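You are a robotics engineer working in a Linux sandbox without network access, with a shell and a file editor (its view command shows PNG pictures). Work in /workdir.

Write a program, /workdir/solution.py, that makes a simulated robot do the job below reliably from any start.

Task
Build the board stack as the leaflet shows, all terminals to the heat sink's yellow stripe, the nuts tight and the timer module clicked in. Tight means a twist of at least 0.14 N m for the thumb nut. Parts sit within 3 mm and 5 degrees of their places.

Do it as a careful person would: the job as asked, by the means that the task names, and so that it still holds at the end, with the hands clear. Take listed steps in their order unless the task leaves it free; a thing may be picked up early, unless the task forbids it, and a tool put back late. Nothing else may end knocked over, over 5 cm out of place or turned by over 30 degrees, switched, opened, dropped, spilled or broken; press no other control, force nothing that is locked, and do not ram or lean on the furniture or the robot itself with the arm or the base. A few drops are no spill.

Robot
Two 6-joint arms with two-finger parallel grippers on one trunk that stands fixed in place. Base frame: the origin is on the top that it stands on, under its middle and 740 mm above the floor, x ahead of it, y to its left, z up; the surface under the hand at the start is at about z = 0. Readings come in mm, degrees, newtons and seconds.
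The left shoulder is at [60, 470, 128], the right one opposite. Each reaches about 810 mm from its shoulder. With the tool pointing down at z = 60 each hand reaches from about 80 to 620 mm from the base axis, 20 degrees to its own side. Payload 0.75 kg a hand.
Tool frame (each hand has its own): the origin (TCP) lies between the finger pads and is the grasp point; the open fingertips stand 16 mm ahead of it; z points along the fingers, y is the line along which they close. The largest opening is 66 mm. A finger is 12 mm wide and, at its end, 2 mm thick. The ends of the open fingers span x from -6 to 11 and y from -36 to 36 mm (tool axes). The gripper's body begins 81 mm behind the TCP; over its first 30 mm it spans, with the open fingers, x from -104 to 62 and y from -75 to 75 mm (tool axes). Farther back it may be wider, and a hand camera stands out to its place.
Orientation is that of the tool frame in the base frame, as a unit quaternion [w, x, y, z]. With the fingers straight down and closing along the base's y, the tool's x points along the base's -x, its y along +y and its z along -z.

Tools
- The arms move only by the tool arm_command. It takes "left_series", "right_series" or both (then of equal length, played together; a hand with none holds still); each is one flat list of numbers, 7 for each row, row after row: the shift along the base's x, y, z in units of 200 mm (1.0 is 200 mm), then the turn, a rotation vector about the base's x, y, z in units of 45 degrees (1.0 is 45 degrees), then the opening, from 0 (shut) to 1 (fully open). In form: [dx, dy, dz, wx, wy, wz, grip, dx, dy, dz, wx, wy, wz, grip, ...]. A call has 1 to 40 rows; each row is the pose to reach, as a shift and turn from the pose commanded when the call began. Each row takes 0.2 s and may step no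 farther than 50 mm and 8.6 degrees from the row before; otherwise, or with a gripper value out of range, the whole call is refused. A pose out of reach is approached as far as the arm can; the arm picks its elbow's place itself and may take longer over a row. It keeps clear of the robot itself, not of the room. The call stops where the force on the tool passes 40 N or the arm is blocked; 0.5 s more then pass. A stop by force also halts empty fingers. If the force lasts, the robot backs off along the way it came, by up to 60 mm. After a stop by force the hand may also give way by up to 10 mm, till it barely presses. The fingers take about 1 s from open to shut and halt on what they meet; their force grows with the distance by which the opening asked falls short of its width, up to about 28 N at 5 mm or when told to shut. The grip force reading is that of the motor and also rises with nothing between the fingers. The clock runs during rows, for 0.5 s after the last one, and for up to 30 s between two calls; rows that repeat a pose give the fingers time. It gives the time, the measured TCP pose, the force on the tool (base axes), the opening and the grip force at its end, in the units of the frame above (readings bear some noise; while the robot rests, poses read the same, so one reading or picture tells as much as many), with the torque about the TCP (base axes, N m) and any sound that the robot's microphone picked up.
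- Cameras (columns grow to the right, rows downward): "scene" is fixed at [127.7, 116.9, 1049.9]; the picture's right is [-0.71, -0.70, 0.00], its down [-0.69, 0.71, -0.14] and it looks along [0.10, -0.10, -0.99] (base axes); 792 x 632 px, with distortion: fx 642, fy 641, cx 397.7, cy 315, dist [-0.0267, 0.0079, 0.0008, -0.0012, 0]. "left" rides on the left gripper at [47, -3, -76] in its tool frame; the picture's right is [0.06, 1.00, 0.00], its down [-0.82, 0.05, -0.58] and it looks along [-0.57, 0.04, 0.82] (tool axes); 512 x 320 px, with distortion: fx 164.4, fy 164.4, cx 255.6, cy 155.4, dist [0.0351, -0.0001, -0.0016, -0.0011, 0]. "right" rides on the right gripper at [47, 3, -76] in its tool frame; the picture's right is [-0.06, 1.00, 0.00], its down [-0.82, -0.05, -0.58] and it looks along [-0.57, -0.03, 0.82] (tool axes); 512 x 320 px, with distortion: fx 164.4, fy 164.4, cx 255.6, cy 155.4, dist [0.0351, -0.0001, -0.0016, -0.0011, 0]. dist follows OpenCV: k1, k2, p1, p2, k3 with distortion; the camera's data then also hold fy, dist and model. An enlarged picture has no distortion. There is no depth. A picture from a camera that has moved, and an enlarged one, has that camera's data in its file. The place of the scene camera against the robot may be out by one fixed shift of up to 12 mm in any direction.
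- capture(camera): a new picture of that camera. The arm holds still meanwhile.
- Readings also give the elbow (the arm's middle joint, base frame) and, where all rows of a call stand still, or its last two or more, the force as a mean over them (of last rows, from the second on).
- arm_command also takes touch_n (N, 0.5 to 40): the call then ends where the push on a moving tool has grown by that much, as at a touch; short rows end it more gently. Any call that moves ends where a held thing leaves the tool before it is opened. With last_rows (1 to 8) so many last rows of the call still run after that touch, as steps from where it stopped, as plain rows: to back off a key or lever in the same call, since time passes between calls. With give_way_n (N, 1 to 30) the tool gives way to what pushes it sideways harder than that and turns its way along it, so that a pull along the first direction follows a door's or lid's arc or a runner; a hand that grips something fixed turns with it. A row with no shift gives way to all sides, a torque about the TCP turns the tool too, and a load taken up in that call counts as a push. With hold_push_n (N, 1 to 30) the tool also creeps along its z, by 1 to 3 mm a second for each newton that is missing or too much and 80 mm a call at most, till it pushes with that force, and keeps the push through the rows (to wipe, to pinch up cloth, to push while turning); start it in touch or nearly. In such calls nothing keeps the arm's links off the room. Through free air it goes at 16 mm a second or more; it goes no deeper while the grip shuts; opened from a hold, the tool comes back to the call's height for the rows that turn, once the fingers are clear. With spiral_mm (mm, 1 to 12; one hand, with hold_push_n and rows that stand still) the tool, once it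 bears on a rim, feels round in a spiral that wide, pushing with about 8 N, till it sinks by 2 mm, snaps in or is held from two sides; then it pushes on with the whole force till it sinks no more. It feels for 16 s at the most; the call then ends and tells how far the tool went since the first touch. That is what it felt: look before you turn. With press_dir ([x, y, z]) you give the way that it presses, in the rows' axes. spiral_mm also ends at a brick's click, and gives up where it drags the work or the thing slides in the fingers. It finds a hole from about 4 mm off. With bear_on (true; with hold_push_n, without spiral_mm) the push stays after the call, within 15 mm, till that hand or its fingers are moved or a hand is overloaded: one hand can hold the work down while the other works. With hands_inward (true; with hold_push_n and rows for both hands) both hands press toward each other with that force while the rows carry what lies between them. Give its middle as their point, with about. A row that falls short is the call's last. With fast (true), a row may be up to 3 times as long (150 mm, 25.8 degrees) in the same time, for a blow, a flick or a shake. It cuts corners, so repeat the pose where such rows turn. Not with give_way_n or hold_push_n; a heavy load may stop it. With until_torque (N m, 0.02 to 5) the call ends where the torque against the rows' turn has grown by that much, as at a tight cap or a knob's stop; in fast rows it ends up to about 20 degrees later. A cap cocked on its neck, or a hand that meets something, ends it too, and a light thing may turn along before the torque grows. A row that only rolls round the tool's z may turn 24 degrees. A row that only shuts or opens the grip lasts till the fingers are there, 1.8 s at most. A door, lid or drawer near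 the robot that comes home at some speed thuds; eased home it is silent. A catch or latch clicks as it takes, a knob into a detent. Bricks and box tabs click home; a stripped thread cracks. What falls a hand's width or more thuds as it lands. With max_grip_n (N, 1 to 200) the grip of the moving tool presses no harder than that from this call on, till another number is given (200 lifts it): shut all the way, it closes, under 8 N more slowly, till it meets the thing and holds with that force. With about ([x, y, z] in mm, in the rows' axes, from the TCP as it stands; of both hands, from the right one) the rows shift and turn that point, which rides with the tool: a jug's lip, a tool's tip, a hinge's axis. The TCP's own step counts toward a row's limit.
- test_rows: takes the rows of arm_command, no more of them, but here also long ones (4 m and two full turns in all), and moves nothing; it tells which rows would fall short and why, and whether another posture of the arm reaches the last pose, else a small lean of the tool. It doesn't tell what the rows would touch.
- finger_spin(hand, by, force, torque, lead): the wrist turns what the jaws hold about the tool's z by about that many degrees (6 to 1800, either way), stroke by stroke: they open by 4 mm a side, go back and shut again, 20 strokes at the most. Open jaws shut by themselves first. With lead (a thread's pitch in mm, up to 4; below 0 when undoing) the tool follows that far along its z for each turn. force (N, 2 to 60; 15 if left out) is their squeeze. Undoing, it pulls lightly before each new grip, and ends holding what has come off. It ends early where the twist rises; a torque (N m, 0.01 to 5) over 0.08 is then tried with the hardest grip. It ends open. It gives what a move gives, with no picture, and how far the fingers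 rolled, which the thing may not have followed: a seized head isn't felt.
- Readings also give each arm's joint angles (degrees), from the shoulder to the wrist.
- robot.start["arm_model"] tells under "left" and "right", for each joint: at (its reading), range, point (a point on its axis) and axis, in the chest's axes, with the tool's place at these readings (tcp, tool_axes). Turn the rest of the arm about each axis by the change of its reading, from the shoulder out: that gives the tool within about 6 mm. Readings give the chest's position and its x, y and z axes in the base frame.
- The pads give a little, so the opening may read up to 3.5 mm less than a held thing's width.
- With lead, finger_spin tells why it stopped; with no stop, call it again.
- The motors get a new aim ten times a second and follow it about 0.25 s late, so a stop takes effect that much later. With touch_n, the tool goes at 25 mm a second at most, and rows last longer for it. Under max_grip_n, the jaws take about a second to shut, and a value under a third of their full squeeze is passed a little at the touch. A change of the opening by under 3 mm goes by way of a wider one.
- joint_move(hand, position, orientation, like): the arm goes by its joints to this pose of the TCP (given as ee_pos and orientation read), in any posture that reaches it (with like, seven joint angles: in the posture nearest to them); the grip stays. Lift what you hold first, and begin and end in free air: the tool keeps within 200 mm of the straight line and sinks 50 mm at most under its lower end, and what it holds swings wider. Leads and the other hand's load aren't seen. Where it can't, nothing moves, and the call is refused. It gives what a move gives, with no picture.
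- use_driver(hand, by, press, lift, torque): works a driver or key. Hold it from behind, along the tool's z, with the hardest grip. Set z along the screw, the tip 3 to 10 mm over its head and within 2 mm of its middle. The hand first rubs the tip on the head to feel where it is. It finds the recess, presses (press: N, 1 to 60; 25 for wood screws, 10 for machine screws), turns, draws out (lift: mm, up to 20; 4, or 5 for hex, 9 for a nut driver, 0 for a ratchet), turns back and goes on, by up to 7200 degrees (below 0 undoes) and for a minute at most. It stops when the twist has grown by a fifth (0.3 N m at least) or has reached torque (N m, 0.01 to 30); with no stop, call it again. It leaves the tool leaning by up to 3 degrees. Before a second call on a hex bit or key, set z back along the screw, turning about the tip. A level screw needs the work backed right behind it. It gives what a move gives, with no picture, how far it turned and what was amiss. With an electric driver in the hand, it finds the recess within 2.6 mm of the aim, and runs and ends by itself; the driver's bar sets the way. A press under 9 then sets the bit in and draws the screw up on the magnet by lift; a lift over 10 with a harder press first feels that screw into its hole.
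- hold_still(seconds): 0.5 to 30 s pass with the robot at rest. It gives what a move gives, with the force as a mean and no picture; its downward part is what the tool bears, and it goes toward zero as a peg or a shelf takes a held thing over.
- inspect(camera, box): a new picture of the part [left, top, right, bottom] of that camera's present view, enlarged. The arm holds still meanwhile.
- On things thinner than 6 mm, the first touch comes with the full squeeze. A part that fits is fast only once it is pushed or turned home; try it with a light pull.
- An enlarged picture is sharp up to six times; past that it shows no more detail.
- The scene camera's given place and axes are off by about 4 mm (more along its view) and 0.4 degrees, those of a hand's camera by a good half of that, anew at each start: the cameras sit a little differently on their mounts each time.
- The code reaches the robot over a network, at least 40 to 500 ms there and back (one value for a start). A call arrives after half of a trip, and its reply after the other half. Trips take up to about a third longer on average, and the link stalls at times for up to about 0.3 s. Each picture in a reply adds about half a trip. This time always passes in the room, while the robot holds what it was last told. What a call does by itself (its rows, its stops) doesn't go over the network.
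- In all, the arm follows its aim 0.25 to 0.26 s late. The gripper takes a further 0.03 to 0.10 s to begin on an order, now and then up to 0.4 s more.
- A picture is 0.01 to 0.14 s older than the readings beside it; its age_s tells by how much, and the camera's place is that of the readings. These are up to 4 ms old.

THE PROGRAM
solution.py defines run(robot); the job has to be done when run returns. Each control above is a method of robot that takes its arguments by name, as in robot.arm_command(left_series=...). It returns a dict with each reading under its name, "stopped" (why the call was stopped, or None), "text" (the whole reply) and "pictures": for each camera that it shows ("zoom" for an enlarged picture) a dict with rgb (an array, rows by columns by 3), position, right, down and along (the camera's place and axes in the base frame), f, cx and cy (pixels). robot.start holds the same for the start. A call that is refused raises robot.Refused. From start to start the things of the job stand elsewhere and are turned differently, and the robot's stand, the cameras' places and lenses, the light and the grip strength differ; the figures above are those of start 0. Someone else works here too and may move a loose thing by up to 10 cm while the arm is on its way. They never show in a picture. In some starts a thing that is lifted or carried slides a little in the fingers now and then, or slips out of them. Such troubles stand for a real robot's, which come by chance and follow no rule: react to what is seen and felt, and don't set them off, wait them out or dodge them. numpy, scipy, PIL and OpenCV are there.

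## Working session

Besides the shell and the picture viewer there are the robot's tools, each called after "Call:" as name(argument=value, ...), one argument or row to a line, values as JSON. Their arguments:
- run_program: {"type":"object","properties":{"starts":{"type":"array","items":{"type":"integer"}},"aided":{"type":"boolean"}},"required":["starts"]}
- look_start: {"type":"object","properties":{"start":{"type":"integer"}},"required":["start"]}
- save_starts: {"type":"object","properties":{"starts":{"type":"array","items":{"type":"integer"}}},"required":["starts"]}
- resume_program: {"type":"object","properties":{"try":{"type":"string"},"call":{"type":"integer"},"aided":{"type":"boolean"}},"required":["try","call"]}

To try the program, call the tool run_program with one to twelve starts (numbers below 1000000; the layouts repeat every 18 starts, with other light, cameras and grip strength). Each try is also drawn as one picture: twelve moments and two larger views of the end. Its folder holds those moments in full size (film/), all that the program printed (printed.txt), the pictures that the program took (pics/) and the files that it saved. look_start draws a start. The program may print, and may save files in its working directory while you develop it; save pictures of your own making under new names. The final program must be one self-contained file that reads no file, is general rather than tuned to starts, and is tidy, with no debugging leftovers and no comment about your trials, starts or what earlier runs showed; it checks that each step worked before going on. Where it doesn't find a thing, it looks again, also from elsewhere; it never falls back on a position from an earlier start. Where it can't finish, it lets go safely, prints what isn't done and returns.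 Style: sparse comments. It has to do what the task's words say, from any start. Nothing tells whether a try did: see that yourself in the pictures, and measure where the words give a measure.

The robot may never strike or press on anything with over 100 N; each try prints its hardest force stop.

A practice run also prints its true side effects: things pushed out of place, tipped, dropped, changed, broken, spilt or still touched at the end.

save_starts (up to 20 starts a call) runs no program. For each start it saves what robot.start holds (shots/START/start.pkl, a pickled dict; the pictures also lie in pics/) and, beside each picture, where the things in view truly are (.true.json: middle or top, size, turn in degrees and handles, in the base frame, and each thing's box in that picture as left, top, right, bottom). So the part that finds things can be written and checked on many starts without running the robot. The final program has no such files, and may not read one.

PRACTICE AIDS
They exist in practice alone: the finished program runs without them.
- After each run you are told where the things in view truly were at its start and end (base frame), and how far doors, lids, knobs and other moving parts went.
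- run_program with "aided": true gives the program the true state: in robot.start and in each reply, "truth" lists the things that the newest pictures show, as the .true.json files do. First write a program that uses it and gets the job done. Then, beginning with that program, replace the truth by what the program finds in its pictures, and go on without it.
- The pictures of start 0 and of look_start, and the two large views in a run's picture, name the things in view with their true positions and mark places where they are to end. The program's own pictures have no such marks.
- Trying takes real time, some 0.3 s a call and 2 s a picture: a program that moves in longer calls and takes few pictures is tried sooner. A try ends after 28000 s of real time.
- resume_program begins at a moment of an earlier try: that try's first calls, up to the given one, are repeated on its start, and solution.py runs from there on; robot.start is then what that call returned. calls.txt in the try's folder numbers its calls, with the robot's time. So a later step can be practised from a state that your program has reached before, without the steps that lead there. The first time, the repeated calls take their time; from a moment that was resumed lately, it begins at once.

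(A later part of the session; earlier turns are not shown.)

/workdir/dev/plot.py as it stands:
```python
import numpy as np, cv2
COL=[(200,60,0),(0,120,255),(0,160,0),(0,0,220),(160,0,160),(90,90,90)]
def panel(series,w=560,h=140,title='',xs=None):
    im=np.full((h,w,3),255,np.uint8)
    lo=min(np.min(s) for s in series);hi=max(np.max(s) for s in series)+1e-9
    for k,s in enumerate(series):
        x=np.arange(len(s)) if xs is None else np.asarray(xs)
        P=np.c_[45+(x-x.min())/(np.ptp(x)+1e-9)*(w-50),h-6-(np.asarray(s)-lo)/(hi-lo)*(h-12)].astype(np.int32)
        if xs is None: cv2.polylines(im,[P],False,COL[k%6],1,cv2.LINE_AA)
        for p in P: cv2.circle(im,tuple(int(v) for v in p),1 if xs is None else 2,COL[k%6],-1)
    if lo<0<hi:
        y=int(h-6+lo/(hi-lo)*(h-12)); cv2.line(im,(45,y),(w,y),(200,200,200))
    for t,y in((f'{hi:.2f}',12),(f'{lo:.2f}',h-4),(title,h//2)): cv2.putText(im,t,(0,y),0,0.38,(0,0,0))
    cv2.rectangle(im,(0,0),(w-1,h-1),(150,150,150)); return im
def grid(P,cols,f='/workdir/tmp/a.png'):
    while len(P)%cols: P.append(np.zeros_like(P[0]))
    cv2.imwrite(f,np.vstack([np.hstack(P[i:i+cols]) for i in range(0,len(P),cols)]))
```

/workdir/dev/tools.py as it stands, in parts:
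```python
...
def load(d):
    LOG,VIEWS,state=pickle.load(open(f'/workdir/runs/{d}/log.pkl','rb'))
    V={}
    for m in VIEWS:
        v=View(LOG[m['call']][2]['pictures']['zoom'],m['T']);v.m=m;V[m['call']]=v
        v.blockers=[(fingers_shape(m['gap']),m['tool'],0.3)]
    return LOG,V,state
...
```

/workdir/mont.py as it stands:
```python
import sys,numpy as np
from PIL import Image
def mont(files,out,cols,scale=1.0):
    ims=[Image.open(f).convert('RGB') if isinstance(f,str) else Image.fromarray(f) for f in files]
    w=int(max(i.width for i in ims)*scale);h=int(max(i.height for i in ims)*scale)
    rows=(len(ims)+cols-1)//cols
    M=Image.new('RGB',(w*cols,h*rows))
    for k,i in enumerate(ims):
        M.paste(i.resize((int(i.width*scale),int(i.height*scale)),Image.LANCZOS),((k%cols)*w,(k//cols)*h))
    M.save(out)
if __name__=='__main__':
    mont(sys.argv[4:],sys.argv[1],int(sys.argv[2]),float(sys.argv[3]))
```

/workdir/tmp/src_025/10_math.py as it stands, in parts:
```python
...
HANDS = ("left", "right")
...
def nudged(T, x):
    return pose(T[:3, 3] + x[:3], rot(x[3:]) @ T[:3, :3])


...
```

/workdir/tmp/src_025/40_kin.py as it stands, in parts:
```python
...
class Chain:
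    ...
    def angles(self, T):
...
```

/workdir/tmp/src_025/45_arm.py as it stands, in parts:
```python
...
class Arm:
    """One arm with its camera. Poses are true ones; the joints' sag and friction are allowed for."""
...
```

```bash
cd /workdir; cat dev/l.sh dev/rows.py dev/show.py; cat runs/025_start21/say.txt | cut -c1-250; python3 dev/rows.py 025_start21 0 6 3
```

```text
#!/bin/bash
# l.sh RUN c0 c1 [width]
awk -v a=$2 -v b=$3 '{c=substr($2,2)+0} c>=a && c<=b' /workdir/runs/$1/say.txt | sed -E 's/ +/ /g; s/\[ /[/g; s/arm_command stopped //' | cut -c1-${4:-130}
import pickle,sys,numpy as np
np.set_printoptions(precision=1,suppress=True,linewidth=200)
LOG,_,_=pickle.load(open(f'/workdir/runs/{sys.argv[1]}/log.pkl','rb'))
for i in range(int(sys.argv[2]),int(sys.argv[3])+1):
    n,k,r=LOG[i]
    if n=='arm_command':
        h='left' if 'left_series' in k else 'right';R=np.array(k[h+'_series']).reshape(-1,7)*[200,200,200,45,45,45,66]
        print(i,len(R),R[-1],'|',r[h+'_ee_pos'],'F',r[h+'_ft_force'],r[h+'_finger_gap'],np.array(r[h+'_joint angles'])[[0,1,3,4,5,6]])
        if str(i) in sys.argv[4:]: print(R)
import sys; sys.path.insert(0,'/workdir/dev')
from tools import *
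KINDS = {k.name: k for k in (TAN, GREEN, BLUE, SPACER, NUT, TIMER)}
ims=[];scale=float(sys.argv[1]);cols=int(sys.argv[2])
for a in sys.argv[3:]:
    if '_' in a: LOG,V,st=load(a);continue
    k=int(a.rstrip('r'));F=[f for f in st['fits'] if f[0]==k];F=[max(F,key=lambda f:f[3])] if F and a[-1]!='r' else []
    if k in V: ims.append(draw(V[k],[(KINDS[f[1]].shape,f[2]) for f in F],1,f'{k} '+' '.join(f'{f[3]:.2f}' for f in F)))
    elif LOG[k][2].get('pictures'): ims.append(list(LOG[k][2]['pictures'].values())[0]['rgb'])
mont(ims,'/workdir/tmp/a.png',cols,scale)
   0.0 c1 fingers left True [-0.57  4.52  0.87]
   2.8 c2   move right [ 305. -418.  210.] [ 1.06  1.02 -0.9  -0.2  -0.25 -0.18]
   5.0 c3 STOPPED arm_command stopped in row 5 (left hand): the arm was blocked; the commanded pose is now the measured one
   5.0 c3 FAILED Trouble('the arm was stopped on its way')
   5.0 c3 TROUBLE None 
   5.8 c4   grip 66.00 -> 66.00 0.00
   6.8 c5   glide [ -0.2  -0.5 -20.6   2.    1.    0.2] F [-1.8, 3.9, -4.6] gap 66.00
   9.4 c6   move left [305. 418. 210.] [-0.54 -0.32  3.4   0.04 -0.7  -0.06]
2 5 [-102.7 -149.8  -12.5   -0.3   -1.    11.9   66. ] | [305.7, -417.0, 209.1] F [4.4, 1.2, 2.0] 66.2 [ 12.4 -20.4 114.4  -0.2  85.8   0.5]
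3 5 [-154.    36.6   12.2  -13.     1.2   -1.9   66. ] | [245.1, -9.5, 235.9] F [3.2, -8.5, 6.2] 66.0 [ 66.9  52.7   2.3   6.5 126.8  68.4]
[[ -16.7    3.1    7.4   -1.9   -0.4   -0.5   66. ]
 [ -54.8   12.4    8.6   -5.    -0.4   -1.4   66. ]
 [-101.7   23.8   10.2   -8.8    0.1   -2.    66. ]
 [-139.6   33.    11.6  -11.9    0.8   -2.    66. ]
 [-154.    36.6   12.2  -13.     1.2   -1.9   66. ]]
4 1 [ 0.  0.  0.  0.  0.  0. 66.] | [245.1, -9.5, 235.8] F [3.3, -8.2, 5.8] 66.0 [ 66.9  52.7   2.3   6.5 126.8  68.4]
5 2 [-1.2  1.6  1.8  0.7  0.4  0.1 66. ] | [244.9, -10.0, 225.3] F [-1.8, 3.9, -4.6] 66.0 [ 66.9  51.4   7.4   6.5 125.1  68.4]
6 10 [ 60.5 426.  -31.6   0.5  -7.5  -9.8  66. ] | [304.1, 417.7, 213.4] F [2.4, -0.2, 1.5] 66.0 [ 12.2 -21.1 114.2  -0.2  86.2   0.1]
```

View /workdir/runs/025_start21/film.png

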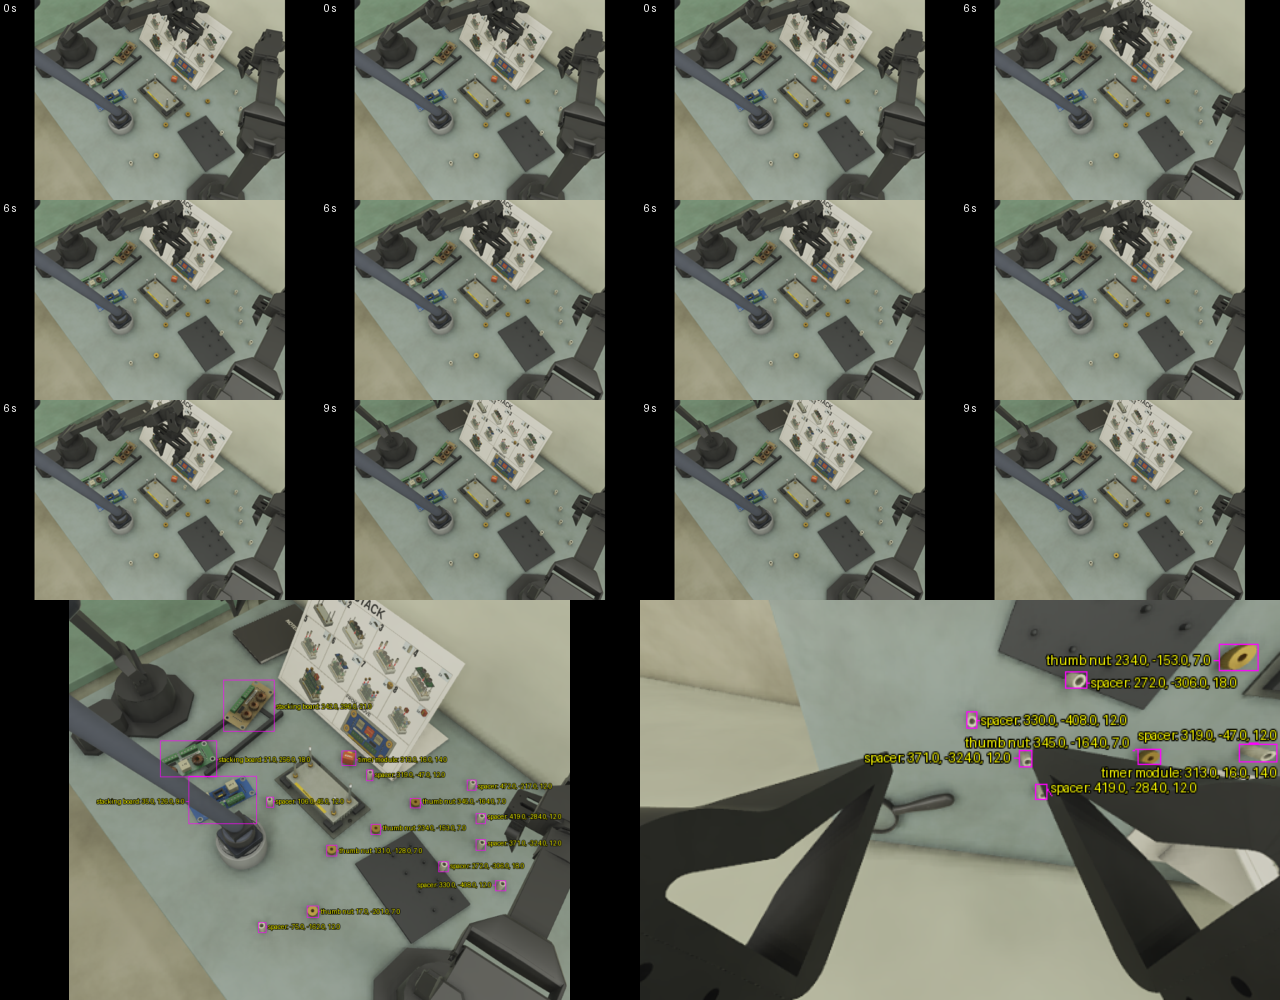

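```bash
cd /workdir; cat dev/fake.py; cat dev/tools.py | head -70; cat > tmp/t.py <<'E'
import sys; sys.path.insert(0,'dev')
from tools import *
LOG,V,st=pickle.load(open('runs/025_start21/log.pkl','rb'))
s=LOG[0][2]
for h in HANDS: print(s[h+'_ee_pos'],s[h+'_orientation'],s[h+'_joint angles'])
print(LOG[3][2]['text'][:900])
class R: start=s
a=Arm(R,'left'); print(np.degrees(a.q), np.degrees(a.chain.limits).T)
k=LOG[3][1];Rw=np.array(k['left_series']).reshape(-1,7)*[200,200,200,np.pi/4,np.pi/4,np.pi/4,66]
for r in Rw: print(np.degrees(a.chain.angles(nudged(a.sent,r[:6]))).round(1), nudged(a.sent,r[:6])[:3,3])
import glob
for f in sorted(glob.glob('shots/*/start.pkl')):
    s=pickle.load(open(f,'rb')); print(f,*[(s[h+'_ee_pos'],np.array(s[h+'_joint angles'])[[3,5]]) for h in HANDS])
E
python3 tmp/t.py
```

```text
from tools import *
import re,base64
KINDS = {k.name: k for k in (TAN, GREEN, BLUE, SPACER, NUT, TIMER)}
def fake(run,step):
    LOG,_,st=pickle.load(open(f'/workdir/runs/{run}/log.pkl','rb'))
    call,snap=st['snaps'][step]
    src=open('/workdir/dev/mkresume.py').read()
    src=src[src.index('def restore'):src.rindex("''')")].replace("{run < '012'}",'False')
    g=dict(globals());g.update(SNAP=pickle.loads(snap),STEP=step);exec(src,g)
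    class R: start=[x[2] for x in LOG[:call+1] if 'left_ee_pos' in x[2]][-1]
    return g['restore'](R)
import sys,glob,pickle,os
sys.path[:0]=['/workdir','/workdir/dev']
for _f in sorted(glob.glob('/workdir/src/[0-8]*.py')): exec(compile(open(_f).read(),_f,'exec'))
from mont import mont
from plot import panel,grid
np.set_printoptions(precision=2,suppress=True,linewidth=200)
def draw(view,items,up=1,text=''):
    im=cv2.resize(view.rgb,None,fx=up,fy=up,interpolation=cv2.INTER_CUBIC)
    for shape,T in items:
        _,X,uv,n,t=view.outline(shape,T)
        if not len(X): continue
        m,s=view.find_edges(uv,n,t,2.5)
        for p,mm,ss in zip(uv,m,s):
            cv2.circle(im,tuple(int(v) for v in np.round(((p+.5)*up-.5)*16)),16,(0,255,0) if ss>0.035 and abs(mm)<1 else (255,0,0),-1,cv2.LINE_AA,4)
    cv2.putText(im,text,(3,16),0,0.55,(255,255,0),1,cv2.LINE_AA)
    return im
def bundle(views,Ts,build,par,free,iters=5,reach=(6,4,3,2.5,2.5)):
    """fit shape dims and one pose per view (or per group of views)"""
    par=dict(par);Ts=list(Ts)
    for it in range(iters):
        sh=build(par); shd=[build({**par,k:par[k]+0.01}) for k in free]
        n=len(free); A=np.eye(n)*0.01;b=np.zeros(n);back=[];res=[]
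        for v,T in zip(views,Ts):
            idx,X,uv,nr,t=v.outline(sh,T); w0=reach[min(it,len(reach)-1)]
            m,s=v.find_edges(uv,nr,t,w0); P=apply(inv(v.T),X)
            g=np.c_[nr,-(nr*P[:,:2]).sum(1)/P[:,2]]*v.f/P[:,2:]@v.T[:3,:3].T
            J=np.c_[g,np.cross(X-T[:3,3],g)]; eye=apply(inv(T),v.T[:3,3])
            D=np.array([((apply(T,d.samples(eye)[idx,:3])-X)*g).sum(1)/0.01 for d in shd]).T
            w=s/(s+.08)/(1+(m/(0.45*w0))**2)**2
            H=np.linalg.inv(J.T@(w[:,None]*J)+1e-3*np.eye(6)); C=J.T@(w[:,None]*D); e=J.T@(w*m)
            A+=D.T@(w[:,None]*D)-C.T@H@C; b+=D.T@(w*m)-C.T@H@e; back.append((H,C,e)); res.append(m[s>0.035])
        d=np.linalg.solve(A,b)
        for k,x in zip(free,d): par[k]+=x
        Ts=[nudged(T,H@(e-C@d)) for T,(H,C,e) in zip(Ts,back)]
    sd=np.sqrt(np.diag(np.linalg.inv(A)))
    print('median px',round(np.median(np.abs(np.concatenate(res))),3),', '.join(f'{k}={par[k]:.2f}({s:.2f})' for k,s in zip(free,sd)))
    return par,Ts
def load(d):
    LOG,VIEWS,state=pickle.load(open(f'/workdir/runs/{d}/log.pkl','rb'))
    V={}
    for m in VIEWS:
        v=View(LOG[m['call']][2]['pictures']['zoom'],m['T']);v.m=m;V[m['call']]=v
        v.blockers=[(fingers_shape(m['gap']),m['tool'],0.3)]
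    return LOG,V,state
def bundlez(views,Ts,zs,build,par,free,iters=6,reach=(4,3,2.5,2.5,2.5),zsd=0.5):
    par=dict(par);Ts=[pose(v.at_height(v.project(T[:3,3]),z),T[:3,:3]) for v,T,z in zip(views,Ts,zs)]
    for it in range(iters):
        sh=build(par); shd=[build({**par,k:par[k]+0.01}) for k in free]
        n=len(free); A=np.eye(n)*0.01;b=np.zeros(n);back=[];res=[]
        for v,T,z in zip(views,Ts,zs):
            idx,X,uv,nr,t=v.outline(sh,T); w0=reach[min(it,len(reach)-1)]
            m,s=v.find_edges(uv,nr,t,w0); P=apply(inv(v.T),X)
            g=np.c_[nr,-(nr*P[:,:2]).sum(1)/P[:,2]]*v.f/P[:,2:]@v.T[:3,:3].T
            J=np.c_[g,np.cross(X-T[:3,3],g)]; eye=apply(inv(T),v.T[:3,3])
            D=np.array([((apply(T,d.samples(eye)[idx,:3])-X)*g).sum(1)/0.01 for d in shd]).T
            w=s/(s+.08)/(1+(m/(0.45*w0))**2)**2
            pr=np.diag([1e-3,1e-3,1/zsd**2,1/.005**2,1/.005**2,1e-1]);pull=np.r_[0,0,z-T[2,3],rotvec(swing(T[:3,2],EZ))]
            H=np.linalg.inv(J.T@(w[:,None]*J)+pr); C=J.T@(w[:,None]*D); e=J.T@(w*m)+pr@pull
            A+=D.T@(w[:,None]*D)-C.T@H@C; b+=D.T@(w*m)-C.T@H@e; back.append((H,C,e)); res.append(m[s>0.035])
        d=np.linalg.solve(A,b)
        for k,x in zip(free,d): par[k]+=x
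        Ts=[nudged(T,H@(e-C@d)) for T,(H,C,e) in zip(Ts,back)]
    sd=np.sqrt(np.diag(np.linalg.inv(A)))
    print(len(views),'median px',round(np.median(np.abs(np.concatenate(res))),3),', '.join(f'{k}={par[k]:.2f}({s:.2f})' for k,s in zip(free,sd)))
    return par,Ts
[353.1, 28.9, 216.4] [-0.004, 0.001, 1.0, 0.007] [56.4, 50.5, 0.0, 11.1, 0.0, 119.5, 56.3]
[404.8, -269.4, 220.7] [-0.005, -0.001, 1.0, -0.003] [30.2, 8.2, 0.0, 81.1, 0.0, 91.5, 30.1]
t: 5.0
left_ee_pos: [245.1, -9.5, 235.9]
left_orientation: [-0.048, 0.02, 0.999, -0.003]
left_ft_force: [3.2, -8.5, 6.2]
left_ft_torque: [-0.01, 0.02, 0.0]
left_finger_gap: 66.0
left_gripper_force: 0.1
left_joint angles: [66.9, 52.7, 0.0, 2.3, 6.5, 126.8, 68.4]
left_elbow: [168.6, 218.7, 263.5]
right_ee_pos: [304.6, -417.3, 208.8]
right_orientation: [0.001, -0.104, 0.995, -0.002]
right_ft_force: [0.2, 0.0, -0.3]
right_ft_torque: [0.03, 0.07, 0.02]
right_finger_gap: 66.2
right_gripper_force: 0.0
right_joint angles: [12.4, -20.5, 0.0, 114.6, -0.2, 85.8, 0.5]
right_elbow: [11.8, -480.2, 430.2]
left joints allow a turn about the tool's z of: [0.0, 0.0]
chest position: [0.1, -0.0, 127.8]
chest axes: [[1.0, 0.0, 0.0], [0.0, 1.0, 0.0], [0.0, 0.0, 1.0]]
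stops so far: 1
stopped in row 5 (left hand): the arm was blocked; the commanded pose is now the measured one
[-56.43  60.81   1.53   0.07 118.58 -56.28] [[-175.    -93.41   -7.96 -174.95 -105.66 -175.03]
 [ 175.     80.59  168.04  175.05  125.34  174.97]]
[-57.5  47.5  22.7  -0.7 107.3 -57.2] [335.66  33.04 235.94]
[-60.1  35.4  43.3  -2.1  96.2 -58.9] [297.59  42.4  237.17]
[-63.7  25.1  58.9  -4.   87.5 -61.7] [250.72  53.76 238.8 ]
[-67.   18.3  68.4  -5.5  82.1 -64.7] [212.81  62.96 240.2 ]
[-68.3  16.   71.5  -6.   80.3 -66. ] [198.35  66.53 240.74]
shots/0/start.pkl ([323.1, 146.8, 264.4], array([ 66.2, 101.8])) ([325.9, -138.4, 220.1], array([73.8, 93.5]))
shots/1/start.pkl ([374.4, 187.7, 220.2], array([74.5, 93.2])) ([279.2, -76.0, 275.0], array([ 50.4, 108.3]))
shots/10/start.pkl ([350.6, 55.8, 219.4], array([ 41. , 105.4])) ([421.7, -291.4, 220.6], array([79.8, 91.9]))
shots/11/start.pkl ([336.8, 110.5, 220.0], array([64.5, 96.4])) ([307.6, -177.0, 291.6], array([ 69.3, 104.6]))
shots/12/start.pkl ([290.0, 3.4, 218.8], array([ 29.3, 110.7])) ([388.7, -304.1, 263.5], array([80.3, 97.7]))
shots/13/start.pkl ([290.3, -1.6, 218.2], array([ 23.5, 113.5])) ([396.1, -469.4, 214.1], array([97.4, 87.1]))
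shots/14/start.pkl ([318.6, 154.3, 220.9], array([78.7, 92. ])) ([332.3, -122.6, 219.6], array([68.8, 94.9]))
shots/15/start.pkl ([366.5, 201.6, 220.1], array([78.8, 92.1])) ([273.8, -95.1, 274.4], array([ 58.5, 105.4]))
shots/16/start.pkl ([349.2, 62.9, 241.2], array([ 36.2, 110.1])) ([320.0, -270.0, 293.3], array([ 82.5, 102.5]))
shots/17/start.pkl ([352.3, 40.7, 218.8], array([ 30.3, 110.3])) ([378.3, -324.2, 282.3], array([ 80.3, 100.8]))
shots/2/start.pkl ([337.2, 111.0, 266.6], array([ 52.1, 106.6])) ([400.0, -281.9, 221.2], array([83.8, 90.8]))
shots/3/start.pkl ([289.9, 16.4, 218.2], array([ 39. , 106.4])) ([339.1, -293.5, 248.5], array([92. , 93.7]))
shots/4/start.pkl ([348.1, 66.7, 219.7], array([ 46.7, 103.1])) ([281.7, -214.7, 288.7], array([ 81.5, 101.7]))
shots/5/start.pkl ([351.4, 47.8, 218.1], array([ 35.9, 107.8])) ([389.5, -337.6, 221.7], array([91.8, 89.2]))
shots/6/start.pkl ([347.7, 67.3, 219.5], array([ 47. , 103.1])) ([306.6, -177.6, 292.9], array([ 69.2, 104.7]))
shots/7/start.pkl ([346.5, 76.7, 244.7], array([ 43.1, 107.6])) ([345.3, -235.8, 252.2], array([82.4, 95.8]))
shots/8/start.pkl ([353.3, 30.1, 218.1], array([ 14.4, 117.9])) ([325.2, -264.0, 278.4], array([84.5, 99.6]))
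shots/9/start.pkl ([308.2, 175.6, 281.0], array([ 71.7, 102.4])) ([327.9, -134.2, 220.0], array([72.5, 93.8]))
```

```bash
cd /workdir; dev/l.sh 025_start18 272 300 170; echo; dev/l.sh 025_start25 446 472 170
```

```text
 457.2 c272 glide [-1.2 0.5 -10.2 0.9 0.9 -0. ] F [-0.3, -0.6, -3.3] gap 60.00
 457.2 c273 confirmed [-2.08 -1.43 -0.08 -0.29 -0.08 -0.07] 0.96/245
 458.4 c275 DONE 10 blue board
 458.4 c275 STEP 11 thumb nut (-63, 22, 93.60000000000001)
 458.4 c275 plan thumb nut [249. 69. 9.] left 0.05 leans 0 0 [373. 134. 109.]
 460.2 c276 move left [248. 68. 79.] [-1.75 1.32 -4.45 0.51 0.47 0.14]
 460.2 c277 saw thu[247. 68.]
 460.2 c277 fit_part thumb nut 0.99 104 [247.2 68.8 6.4] yaw -0.0 tilt 0.2 TRUTH thumb nut [256.0, 86.0, 7.0] yaw 101.0 tilt 0
 460.2 c277 examined [247.2 68.8 6.4] yaw -0.0 tilt 0.2 TRUTH thumb nut [256.0, 86.0, 7.0] yaw 101.0 tilt 0
 460.2 c277 plan thumb nut [247. 69. 6.] left 0.02 leans 0 0 [373. 134. 109.]
 461.9 c278 move left [247. 68. 48.] [-0.12 -0.14 -2.26 0.36 0.02 0.04]
 464.3 c279 settle [-0.1 1.3 -4.7 0.6 0.2 0.2] elbow 85
 464.3 c280 saw thu[247. 69.]
 464.3 c280 examined [247.4 68.2 7.5] yaw -0.0 tilt 0.2 1.00/105 TRUTH thumb nut [256.0, 86.0, 7.0] yaw 101.0 tilt 0
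 465.8 c281 glide [-0.6 -2. 2.7 -0. 0.2 -0.1] F [0.5, 0.2, 6.0] gap 34.10
 475.3 c285 settle [0.1 -0.9 3.1 -0.2 -0.2 -0.2] elbow 86
 476.3 c286 grip 0.00 -> 18.90 32.30
 477.9 c287 glide [-0.7 1.7 -9.5 1.1 0.7 0.1] F [-0.5, 0.4, -3.7] gap 18.90
 480.4 c288 STOPPED in row 10 (left hand): the held thing left the tool; the commanded pose is now the measured one
 482.6 c289 grip 66.00 -> 65.50 0.10
 483.7 c290 glide [0.6 -0.9 -7.4 0.8 0.4 -0.1] F [0.4, -0.5, -3.7] gap 65.50
 483.7 c290 TROUBLE Slip('the thumb nut slipped out of the fingers') 
 485.1 c291 move left [251. 104. 200.] [0.72 -1.48 -8.25 0.55 0.42 -0.32]
 487.7 c293 saw tim[247. 164.] thu[284. 88.]
 487.7 c293 plan thumb nut [284. 88. 9.] left 0.67 leans 0 0 [373. 136. 109.]
 489.9 c294 move left [285. 87. 79.] [0.2 -1.05 -1.69 -0.13 0.24 -0.48]
 489.9 c295 saw thu[284. 86.]
 489.9 c295 fit_part thumb nut 0.93 128 [284.4 86.2 7.7] yaw -180.0 tilt 179.3 TRUTH thumb nut [292.0, 105.0, 7.0] yaw 105.0 tilt 180
 489.9 c295 examined [284.4 86.2 7.7] yaw -180.0 tilt 179.3 TRUTH thumb nut [292.0, 105.0, 7.0] yaw 105.0 tilt 180
 489.9 c295 plan thumb nut [284. 86. 8.] left 15.43 stopover leans 45 45 [185. 123. 16.]
 512.8 c296 move left [279. 85. 47.] [-1.65 -2.91 -4.74 -0.09 0.81 -0.33]
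 515.1 c297 settle [-2.2 -0.9 -5.8 0.1 1. -0.1] elbow 93
 515.1 c298 saw thu[284. 86.]
 515.1 c298 examined [283.6 85.7 7.7] yaw -179.9 tilt 179.3 0.88/112 TRUTH thumb nut [292.0, 105.0, 7.0] yaw 105.0 tilt 180
 516.7 c299 glide [-0.9 -2.6 -0.6 -0.1 0.1 -0.5] F [0.5, -0.6, 2.6] gap 33.40

 990.8 c446 saw thu[248. -124.]
 990.8 c446 fit_part thumb nut 0.96 100 [246.5 -125.7 12.9] yaw -0.0 tilt 0.1 TRUTH thumb nut [250.0, -118.0, 13.0] yaw -147.0 tilt 0
 990.8 c446 examined [246.5 -125.7 12.9] yaw -0.0 tilt 0.1 TRUTH thumb nut [250.0, -118.0, 13.0] yaw -147.0 tilt 0
 990.8 c446 plan thumb nut [246. -126. 13.] right 1.44 leans 0 0 [233. -30. 109.]
 993.1 c447 move right [247. -125. 55.] [-0.99 -0.92 -1.49 0.19 0.13 1.29]
 995.7 c448 settle [-1.1 0.8 -0.3 0.1 0.1 0.7] elbow 92
 995.7 c449 saw thu[246. -126.]
 995.7 c449 examined [246.5 -125.9 13.5] yaw 0.0 tilt 0.1 0.98/102 TRUTH thumb nut [250.0, -118.0, 13.0] yaw -147.0 tilt 0
 997.9 c450 glide [-0.5 -2.2 -0.7 0.2 0.1 0.6] F [0.9, -0.5, 2.5] gap 33.80
1000.5 c451 settle [-0.3 0.8 0.3 0.1 0.1 0.5] elbow 94
1001.9 c452 grip 0.00 -> 18.70 33.80
1003.7 c453 glide [0.4 0.3 -2.9 -0.2 0.1 -0. ] F [-0.3, 0.2, -3.2] gap 18.70
1010.0 c454 move right [232. -28. 158.] [0.19 -0.24 -1.56 0.03 -0.3 0.23]
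1010.0 c455 held [0.96 -0.07 16.09] tilt 0.25 1.00/92 0.99/90 1.00/91
1010.0 c456 pinpoint [-1.37 -0.26 -0. 0. 0. 0. ]
1016.5 c458 settle [-0.7 -1. -2.2 -0. 0.1 0.2] elbow 64
1018.1 c459 glide [-0. -1. 3.3 0.4 -0.3 -0. ] F [0.7, 0.0, 12.6] gap 18.70
1021.9 c460 roll [230.43 -31.38 116.07] Tz 0.04 gap 18.70 TRUTH thumb nut [235.0, -24.0, 100.0] yaw 81.0 tilt 0
1024.3 c461 STOPPED in row 9 (right hand): the held thing left the tool; the commanded pose is now the measured one
1026.1 c462 grip 66.00 -> 65.70 0.00
1027.3 c463 glide [-2.2 3.2 -0.7 0.2 0. -1.2] F [-0.2, -1.5, -2.9] gap 66.10
1029.5 c465 move right [233. -30. 144.] [-4.59 3.43 2.26 0.53 0.08 -1.28]
1032.4 c467 move right [233. -30. 174.] [-2.44 2.87 -0.49 -0.07 0.02 -1.31]
1036.3 c469 move right [233. -30. 174.] [-4.11 3.21 -3.89 -0. -0.09 -1.05]
1036.3 c470 TROUBLE Slip('the thumb nut is not in its place') 0.25/26 0.31/32 0.38/40 0.28/29
1038.5 c471 move right [230. -28. 200.] [-3.04 2.85 3.13 0.56 -0.26 -1.42]
```

```bash
cd /workdir; dev/l.sh 025_start33 419 440 170; echo; dev/l.sh 025_start35 336 356 170
```

```text
 794.1 c419 saw thu[435. -187.]
 794.1 c419 fit_part thumb nut 0.98 102 [434. -187.5 7.8] yaw -0.0 tilt 0.1 TRUTH thumb nut [438.0, -184.0, 7.0] yaw 169.0 tilt 0
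 794.1 c419 examined [434. -187.5 7.8] yaw -0.0 tilt 0.1 TRUTH thumb nut [438.0, -184.0, 7.0] yaw 169.0 tilt 0
 794.1 c419 plan thumb nut [434. -188. 8.] right 1.10 leans 0 0 [326. -25. 109.]
 795.8 c420 move right [435. -187. 50.] [-0.18 0.93 -0.37 0.18 -0.12 0.05]
 798.3 c421 settle [0.3 1.2 -0.3 0.2 -0.2 -0.2] elbow 72
 798.3 c422 saw thu[434. -188.]
 798.3 c422 examined [433.5 -187.6 8.4] yaw -0.0 tilt 0.1 1.00/104 TRUTH thumb nut [438.0, -184.0, 7.0] yaw 169.0 tilt 0
 800.2 c423 glide [0.3 0.2 -0.3 0.3 -0.2 -0.4] F [1.0, 0.3, 2.1] gap 33.50
 801.5 c424 grip 0.00 -> 18.60 27.90
 803.2 c425 glide [-0.8 0.2 -8.4 -0.4 0.5 -0. ] F [0.1, 0.0, -4.5] gap 18.60
 808.9 c426 move right [325. -26. 158.] [0.16 -0.13 -1.19 -0.09 -0.11 0.07]
 808.9 c427 held [0.91 0.04 14.01] tilt 0.12 0.99/93 0.99/93 0.98/93
 808.9 c428 pinpoint [-1.01 -0.29 -0. 0. 0. 0. ]
 812.4 c429 settle [0.2 1.1 -3.5 -0.3 0.1 -0.1] elbow 46
 813.9 c430 glide [0.2 1.1 4. 0.1 -0.1 -0.1] F [2.8, 6.6, 8.9] gap 18.60
 817.4 c431 roll [325.74 -26.9 115.59] Tz 0.05 gap 18.60 TRUTH thumb nut [331.0, -21.0, 101.0] yaw 28.0 tilt 1
 820.5 c432 STOPPED in row 13 (right hand): the held thing left the tool; the commanded pose is now the measured one
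 822.2 c433 grip 66.00 -> 65.90 0.10
 823.4 c434 glide [-0.6 -0.4 -0.8 -0.2 0.2 -0.6] F [-1.2, -2.2, -2.4] gap 65.90
 823.4 c434 TROUBLE Slip('the thumb nut slipped out of the fingers') 
 824.9 c435 move right [332. -40. 200.] [-1.11 -0.33 0.65 -0.23 0.06 -0.63]
 827.5 c437 saw tim[399. -40.]
 827.5 c437 plan thumb nut [528. -185. 9.] right 12.19 stopover leans 10 10 [148. -40. 22.]
 830.7 c438 move right [528. -189. 79.] [-2.12 -1.99 1.41 -0.01 0.45 -0.57]
 830.7 c439 saw thu[527. -184.]
 830.7 c439 fit_part thumb nut 0.94 99 [526.7 -185.1 7.7] yaw 0.0 tilt 0.1 TRUTH thumb nut [530.0, -183.0, 7.0] yaw 41.0 tilt 0
 830.7 c439 examined [526.7 -185.1 7.7] yaw 0.0 tilt 0.1 TRUTH thumb nut [530.0, -183.0, 7.0] yaw 41.0 tilt 0
 830.7 c439 plan thumb nut [527. -185. 8.] right 12.09 stopover leans 10 10 [420. -295. 22.]
 833.2 c440 move right [527. -185. 50.] [-0.95 -1.8 1.19 -0.04 0.05 -0.75]

 657.7 c336 glide [-0.5 0.9 0.3 -0.1 0. -0.1] F [0.5, 1.2, 7.8] gap 18.60
 658.9 c337 grip 32.60 -> 32.50 0.00
 660.3 c338 glide [-0.2 -0.2 -7.2 -0.6 0.1 0. ] F [-0.4, -0.5, -3.2] gap 32.50
 660.3 c338 plan thumb nut [147. 8. 6.] left 0.28 leans 0 0 [332. 47. 109.]
 663.5 c339 move right [305. -418. 210.] [0.56 4.58 0.73 0.08 -0.16 0.31]
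 666.4 c340 move left [148. 7. 76.] [-1.69 2.46 0.4 0.17 0.03 0.84]
 666.4 c341 saw thu[147. 8.]
 666.4 c341 examined [146.5 10.4 6.6] yaw 59.7 tilt 0.1 0.97/101 TRUTH thumb nut [151.0, 14.0, 7.0] yaw -90.0 tilt 0
 666.4 c341 plan thumb nut [146. 10. 7.] left 0.27 leans 0 0 [332. 47. 109.]
 668.4 c342 move left [147. 9. 49.] [-0.67 0.55 0.11 -0.14 -0.07 0.72]
 671.0 c343 settle [-0.3 0.8 1.5 0.1 0. 0.7] elbow 73
 671.0 c344 saw thu[146. 10.]
 671.0 c344 examined [146.7 10.4 6.7] yaw 59.7 tilt 0.1 0.99/103 TRUTH thumb nut [151.0, 14.0, 7.0] yaw -90.0 tilt 0
 673.4 c345 glide [1.3 0.5 -0.2 0.2 -0.1 0.3] F [0.7, -0.6, 3.0] gap 33.90
 674.9 c346 grip 0.00 -> 18.30 32.50
 676.7 c347 glide [-0.8 1.4 -7.5 0.6 0.2 0.2] F [0.0, -0.2, -3.5] gap 18.30
 680.2 c348 STOPPED in row 14 (left hand): the held thing left the tool; the commanded pose is now the measured one
 682.9 c349 grip 66.00 -> 66.10 0.00
 684.1 c350 glide [-0.6 -0.1 -0.3 0. 0.1 -0.2] F [0.2, 0.7, -0.3] gap 66.10
 684.1 c350 TROUBLE Slip('the thumb nut slipped out of the fingers') 
 685.7 c351 move left [226. 23. 200.] [-1.82 0.42 -12.41 0.94 0.42 -0.49]
 688.5 c353 saw thu[182. 67.]
 688.5 c353 plan thumb nut [182. 67. 9.] left 0.41 leans 0 0 [332. 49. 109.]
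 690.9 c354 move left [183. 67. 79.] [-0.01 2.47 -9.21 1.01 0.58 -0.7 ]
 690.9 c355 saw thu[182. 67.]
 690.9 c355 fit_part thumb nut 0.95 130 [182.3 67. 7.2] yaw -180.0 tilt 179.2 TRUTH thumb nut [187.0, 72.0, 7.0] yaw -97.0 tilt 180
 690.9 c355 examined [182.3 67. 7.2] yaw -180.0 tilt 179.2 TRUTH thumb nut [187.0, 72.0, 7.0] yaw -97.0 tilt 180
 690.9 c355 plan thumb nut [182. 67. 7.] left 13.91 stopover leans 44 45 [162. 23. 20.]
 709.1 c356 move left [191. 70. 42.] [0.72 0.01 -4.08 -0.07 -0.22 -0.51]
```

```bash
cd /workdir; python3 dev/rows.py 025_start25 454 465; cat > tmp/t.py <<'E'
import sys; sys.path.insert(0,'dev')
from tools import *
LOG,V,st=pickle.load(open('runs/025_start25/log.pkl','rb'))
for i in list(range(430,446,3))+list(range(454,470)):
    print(i,LOG[i][0],[(t['name'][:3],t['centre'],t.get('tilt')) for t in LOG[i][2].get('truth',[]) if t['name'] in('thumb nut','heat sink') or t['name']=='stacking board' and t['centre'][2]>85])
print(LOG[461][2]['text'][:1500])
E
python3 tmp/t.py | cut -c1-260; python3 dev/show.py 0.8 3 025_start25 455 456 464 466 468 470; grep -h " roll " runs/025*/say.txt | cut -c1-150 | awk '{print $0}' | sed -E 's/ +/ /g' | head -0
```

```text
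454 27 [-16.6  91.3  74.7  12.4  -8.1 170.9   0. ] | [235.7, -29.5, 160.9] F [-2.7, -6.5, -1.9] 18.7 [  66.2   24.5   68.6    5.    88.  -145.1]
457 10 [ -1.4  -4.8 -26.6   0.6  -0.2  -1.    0. ] | [233.8, -33.8, 127.9] F [-0.8, -2.5, -2.2] 18.7 [  66.1   24.3   75.4    5.2   81.6 -145.2]
458 9 [-0.1  0.3  0.8  0.1 -0.  -0.1  0. ] | [232.9, -33.7, 128.4] F [-0.1, -0.3, -0.8] 18.7 [  66.1   24.1   75.6    5.4   81.4 -145.3]
459 4 [ -0.2  -0.7 -20.7  -0.9   0.2  -0.5   0. ] | [233.6, -33.7, 121.3] F [0.7, 0.0, 12.6] 18.7 [  66.1   24.1   76.9    5.2   79.6 -145. ]
460 14 [   0.     0.     0.   -25.2    9.1 -298.8    0. ] | [234.4, -31.2, 120.5] F [2.8, 5.5, 5.1] 18.7 [ 66.1  24.2  77.    5.4  78.8 154.8]
461 14 [  0.    0.    0.   26.9  -9.8 318.7   0. ] | [242.6, -33.3, 119.3] F [3.4, -2.8, -0.2] 0.0 [65.4 24.5 76.6  4.6 79.   7.7]
462 1 [ 0.  0.  0.  0.  0.  0. 66.] | [242.9, -32.4, 121.3] F [1.2, -1.0, -0.3] 65.7 [65.4 24.4 76.4  4.7 78.9  9.3]
463 2 [ 0.6  1.3 21.7  1.1 -0.3 -1.4 66. ] | [240.7, -29.3, 131.5] F [-0.2, -1.5, -2.9] 66.1 [65.7 24.4 74.5  4.8 80.7 10.8]
465 4 [ -9.2   4.    4.9  -3.7   2.7 -14.5  66. ] | [231.0, -25.8, 150.9] F [-1.9, -6.7, -2.1] 66.1 [66.7 24.8 70.1  5.5 86.1 26.6]
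430 arm_command [('sta', [258.0, 39.0, 94.0], 0), ('thu', [280.0, -24.0, 94.0], 0), ('thu', [250.0, -118.0, 13.0], 0), ('thu', [236.0, 102.0, 94.0], 0), ('thu', [280.0, 102.0, 94.0], 0)]
433 arm_command [('sta', [258.0, 39.0, 94.0], 0), ('thu', [280.0, -24.0, 94.0], 0), ('thu', [250.0, -118.0, 13.0], 0), ('thu', [236.0, 102.0, 94.0], 0), ('thu', [280.0, 102.0, 94.0], 0)]
436 arm_command [('sta', [258.0, 39.0, 94.0], 0), ('thu', [280.0, -24.0, 94.0], 0), ('thu', [250.0, -118.0, 13.0], 0), ('thu', [236.0, 102.0, 94.0], 0), ('thu', [280.0, 102.0, 94.0], 0)]
439 arm_command [('sta', [258.0, 39.0, 94.0], 0), ('thu', [280.0, -24.0, 94.0], 0), ('thu', [250.0, -118.0, 13.0], 0), ('thu', [236.0, 102.0, 94.0], 0), ('thu', [280.0, 102.0, 94.0], 0)]
442 arm_command [('sta', [258.0, 39.0, 94.0], 0), ('thu', [279.0, -24.0, 94.0], 0), ('thu', [250.0, -118.0, 13.0], 0), ('thu', [236.0, 103.0, 94.0], 0), ('thu', [280.0, 102.0, 94.0], 0)]
445 arm_command [('sta', [258.0, 39.0, 94.0], 0), ('thu', [279.0, -24.0, 94.0], 0), ('thu', [250.0, -118.0, 13.0], 0), ('thu', [236.0, 103.0, 94.0], 0), ('thu', [280.0, 102.0, 94.0], 0)]
454 arm_command [('sta', [258.0, 39.0, 94.0], 0), ('thu', [279.0, -24.0, 94.0], 0), ('thu', [237.0, -22.0, 141.0], 0), ('thu', [236.0, 103.0, 94.0], 0), ('thu', [280.0, 102.0, 94.0], 0)]
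455 inspect [('sta', [258.0, 39.0, 94.0], 0), ('thu', [279.0, -24.0, 94.0], 0), ('thu', [237.0, -22.0, 141.0], 0), ('thu', [236.0, 103.0, 94.0], 0), ('thu', [280.0, 102.0, 94.0], 0)]
456 inspect [('sta', [258.0, 39.0, 94.0], 0), ('thu', [279.0, -24.0, 94.0], 0), ('thu', [237.0, -22.0, 141.0], 0), ('thu', [236.0, 103.0, 94.0], 0), ('thu', [280.0, 102.0, 94.0], 0)]
457 arm_command [('sta', [258.0, 39.0, 94.0], 0), ('thu', [279.0, -24.0, 94.0], 0), ('thu', [235.0, -27.0, 108.0], 1), ('thu', [236.0, 103.0, 94.0], 0), ('thu', [280.0, 102.0, 94.0], 0)]
458 arm_command [('sta', [258.0, 39.0, 94.0], 0), ('thu', [279.0, -24.0, 94.0], 0), ('thu', [234.0, -27.0, 108.0], 1), ('thu', [236.0, 103.0, 94.0], 0), ('thu', [280.0, 102.0, 94.0], 0)]
459 arm_command [('sta', [258.0, 39.0, 94.0], 0), ('thu', [279.0, -24.0, 94.0], 0), ('thu', [235.0, -27.0, 101.0], 1), ('thu', [236.0, 103.0, 94.0], 0), ('thu', [280.0, 102.0, 94.0], 0)]
460 arm_command [('sta', [258.0, 39.0, 94.0], 0), ('thu', [279.0, -24.0, 94.0], 0), ('thu', [235.0, -24.0, 100.0], 0), ('thu', [235.0, 102.0, 94.0], 0), ('thu', [279.0, 102.0, 94.0], 0)]
461 arm_command [('sta', [254.0, 40.0, 96.0], 3), ('thu', [275.0, -23.0, 97.0], 3), ('thu', [230.0, -23.0, 100.0], 3), ('thu', [232.0, 103.0, 95.0], 3), ('thu', [275.0, 103.0, 97.0], 3)]
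462 arm_command [('sta', [226.0, 41.0, 101.0], 22), ('thu', [246.0, -22.0, 109.0], 22), ('thu', [203.0, -22.0, 99.0], 22), ('thu', [205.0, 104.0, 93.0], 22), ('thu', [246.0, 104.0, 109.0], 22)]
463 arm_command [('sta', [249.0, 41.0, 98.0], 8), ('thu', [270.0, -22.0, 101.0], 8), ('thu', [226.0, -22.0, 101.0], 8), ('thu', [227.0, 104.0, 95.0], 8), ('thu', [270.0, 104.0, 101.0], 8)]
464 inspect [('sta', [249.0, 41.0, 98.0], 8), ('thu', [270.0, -22.0, 101.0], 8), ('thu', [226.0, -22.0, 101.0], 8), ('thu', [227.0, 104.0, 95.0], 8), ('thu', [270.0, 104.0, 101.0], 8)]
465 arm_command [('sta', [249.0, 41.0, 98.0], 8), ('thu', [270.0, -22.0, 101.0], 8), ('thu', [226.0, -22.0, 101.0], 8), ('thu', [227.0, 104.0, 95.0], 8), ('thu', [270.0, 104.0, 101.0], 8)]
466 inspect [('sta', [249.0, 41.0, 98.0], 8), ('thu', [270.0, -22.0, 101.0], 8), ('thu', [226.0, -22.0, 101.0], 8), ('thu', [227.0, 104.0, 95.0], 8), ('thu', [270.0, 104.0, 101.0], 8)]
467 arm_command [('sta', [249.0, 41.0, 98.0], 8), ('thu', [270.0, -22.0, 101.0], 8), ('thu', [226.0, -22.0, 101.0], 8), ('thu', [227.0, 104.0, 95.0], 8), ('thu', [270.0, 104.0, 101.0], 8)]
468 inspect [('sta', [249.0, 41.0, 98.0], 8), ('thu', [270.0, -22.0, 101.0], 8), ('thu', [226.0, -22.0, 101.0], 8), ('thu', [227.0, 104.0, 95.0], 8), ('thu', [270.0, 104.0, 101.0], 8)]
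469 arm_command [('sta', [249.0, 41.0, 98.0], 8), ('thu', [270.0, -22.0, 101.0], 8), ('thu', [226.0, -22.0, 101.0], 8), ('thu', [227.0, 104.0, 95.0], 8), ('thu', [270.0, 104.0, 101.0], 8)]
t: 1024.3
left_ee_pos: [307.3, 429.6, 215.0]
left_orientation: [0.02, 0.097, 0.995, 0.015]
left_ft_force: [0.8, 0.3, 0.2]
left_ft_torque: [0.03, 0.02, -0.01]
left_finger_gap: 26.8
left_gripper_force: 0.0
left_joint angles: [10.8, -21.9, 0.0, 114.6, -1.9, 85.2, -0.3]
left_elbow: [6.9, 482.1, 430.1]
right_ee_pos: [242.6, -33.3, 119.3]
right_orientation: [-0.024, -0.475, 0.879, 0.032]
right_ft_force: [3.4, -2.8, -0.2]
right_ft_torque: [-0.15, 0.11, -0.03]
right_finger_gap: 0.0
right_gripper_force: 25.9
right_joint angles: [65.4, 24.5, 0.0, 76.6, 4.6, 79.0, 7.7]
right_elbow: [133.2, -307.2, 378.0]
right joints allow a turn about the tool's z of: [160.0, -180.0]
chest position: [0.1, 0.0, 127.9]
chest axes: [[1.0, 0.0, 0.0], [0.0, 1.0, 0.0], [0.0, 0.0, 1.0]]
stopped in row 9 (right hand): the held thing left the tool; the commanded pose is now the measured one
```

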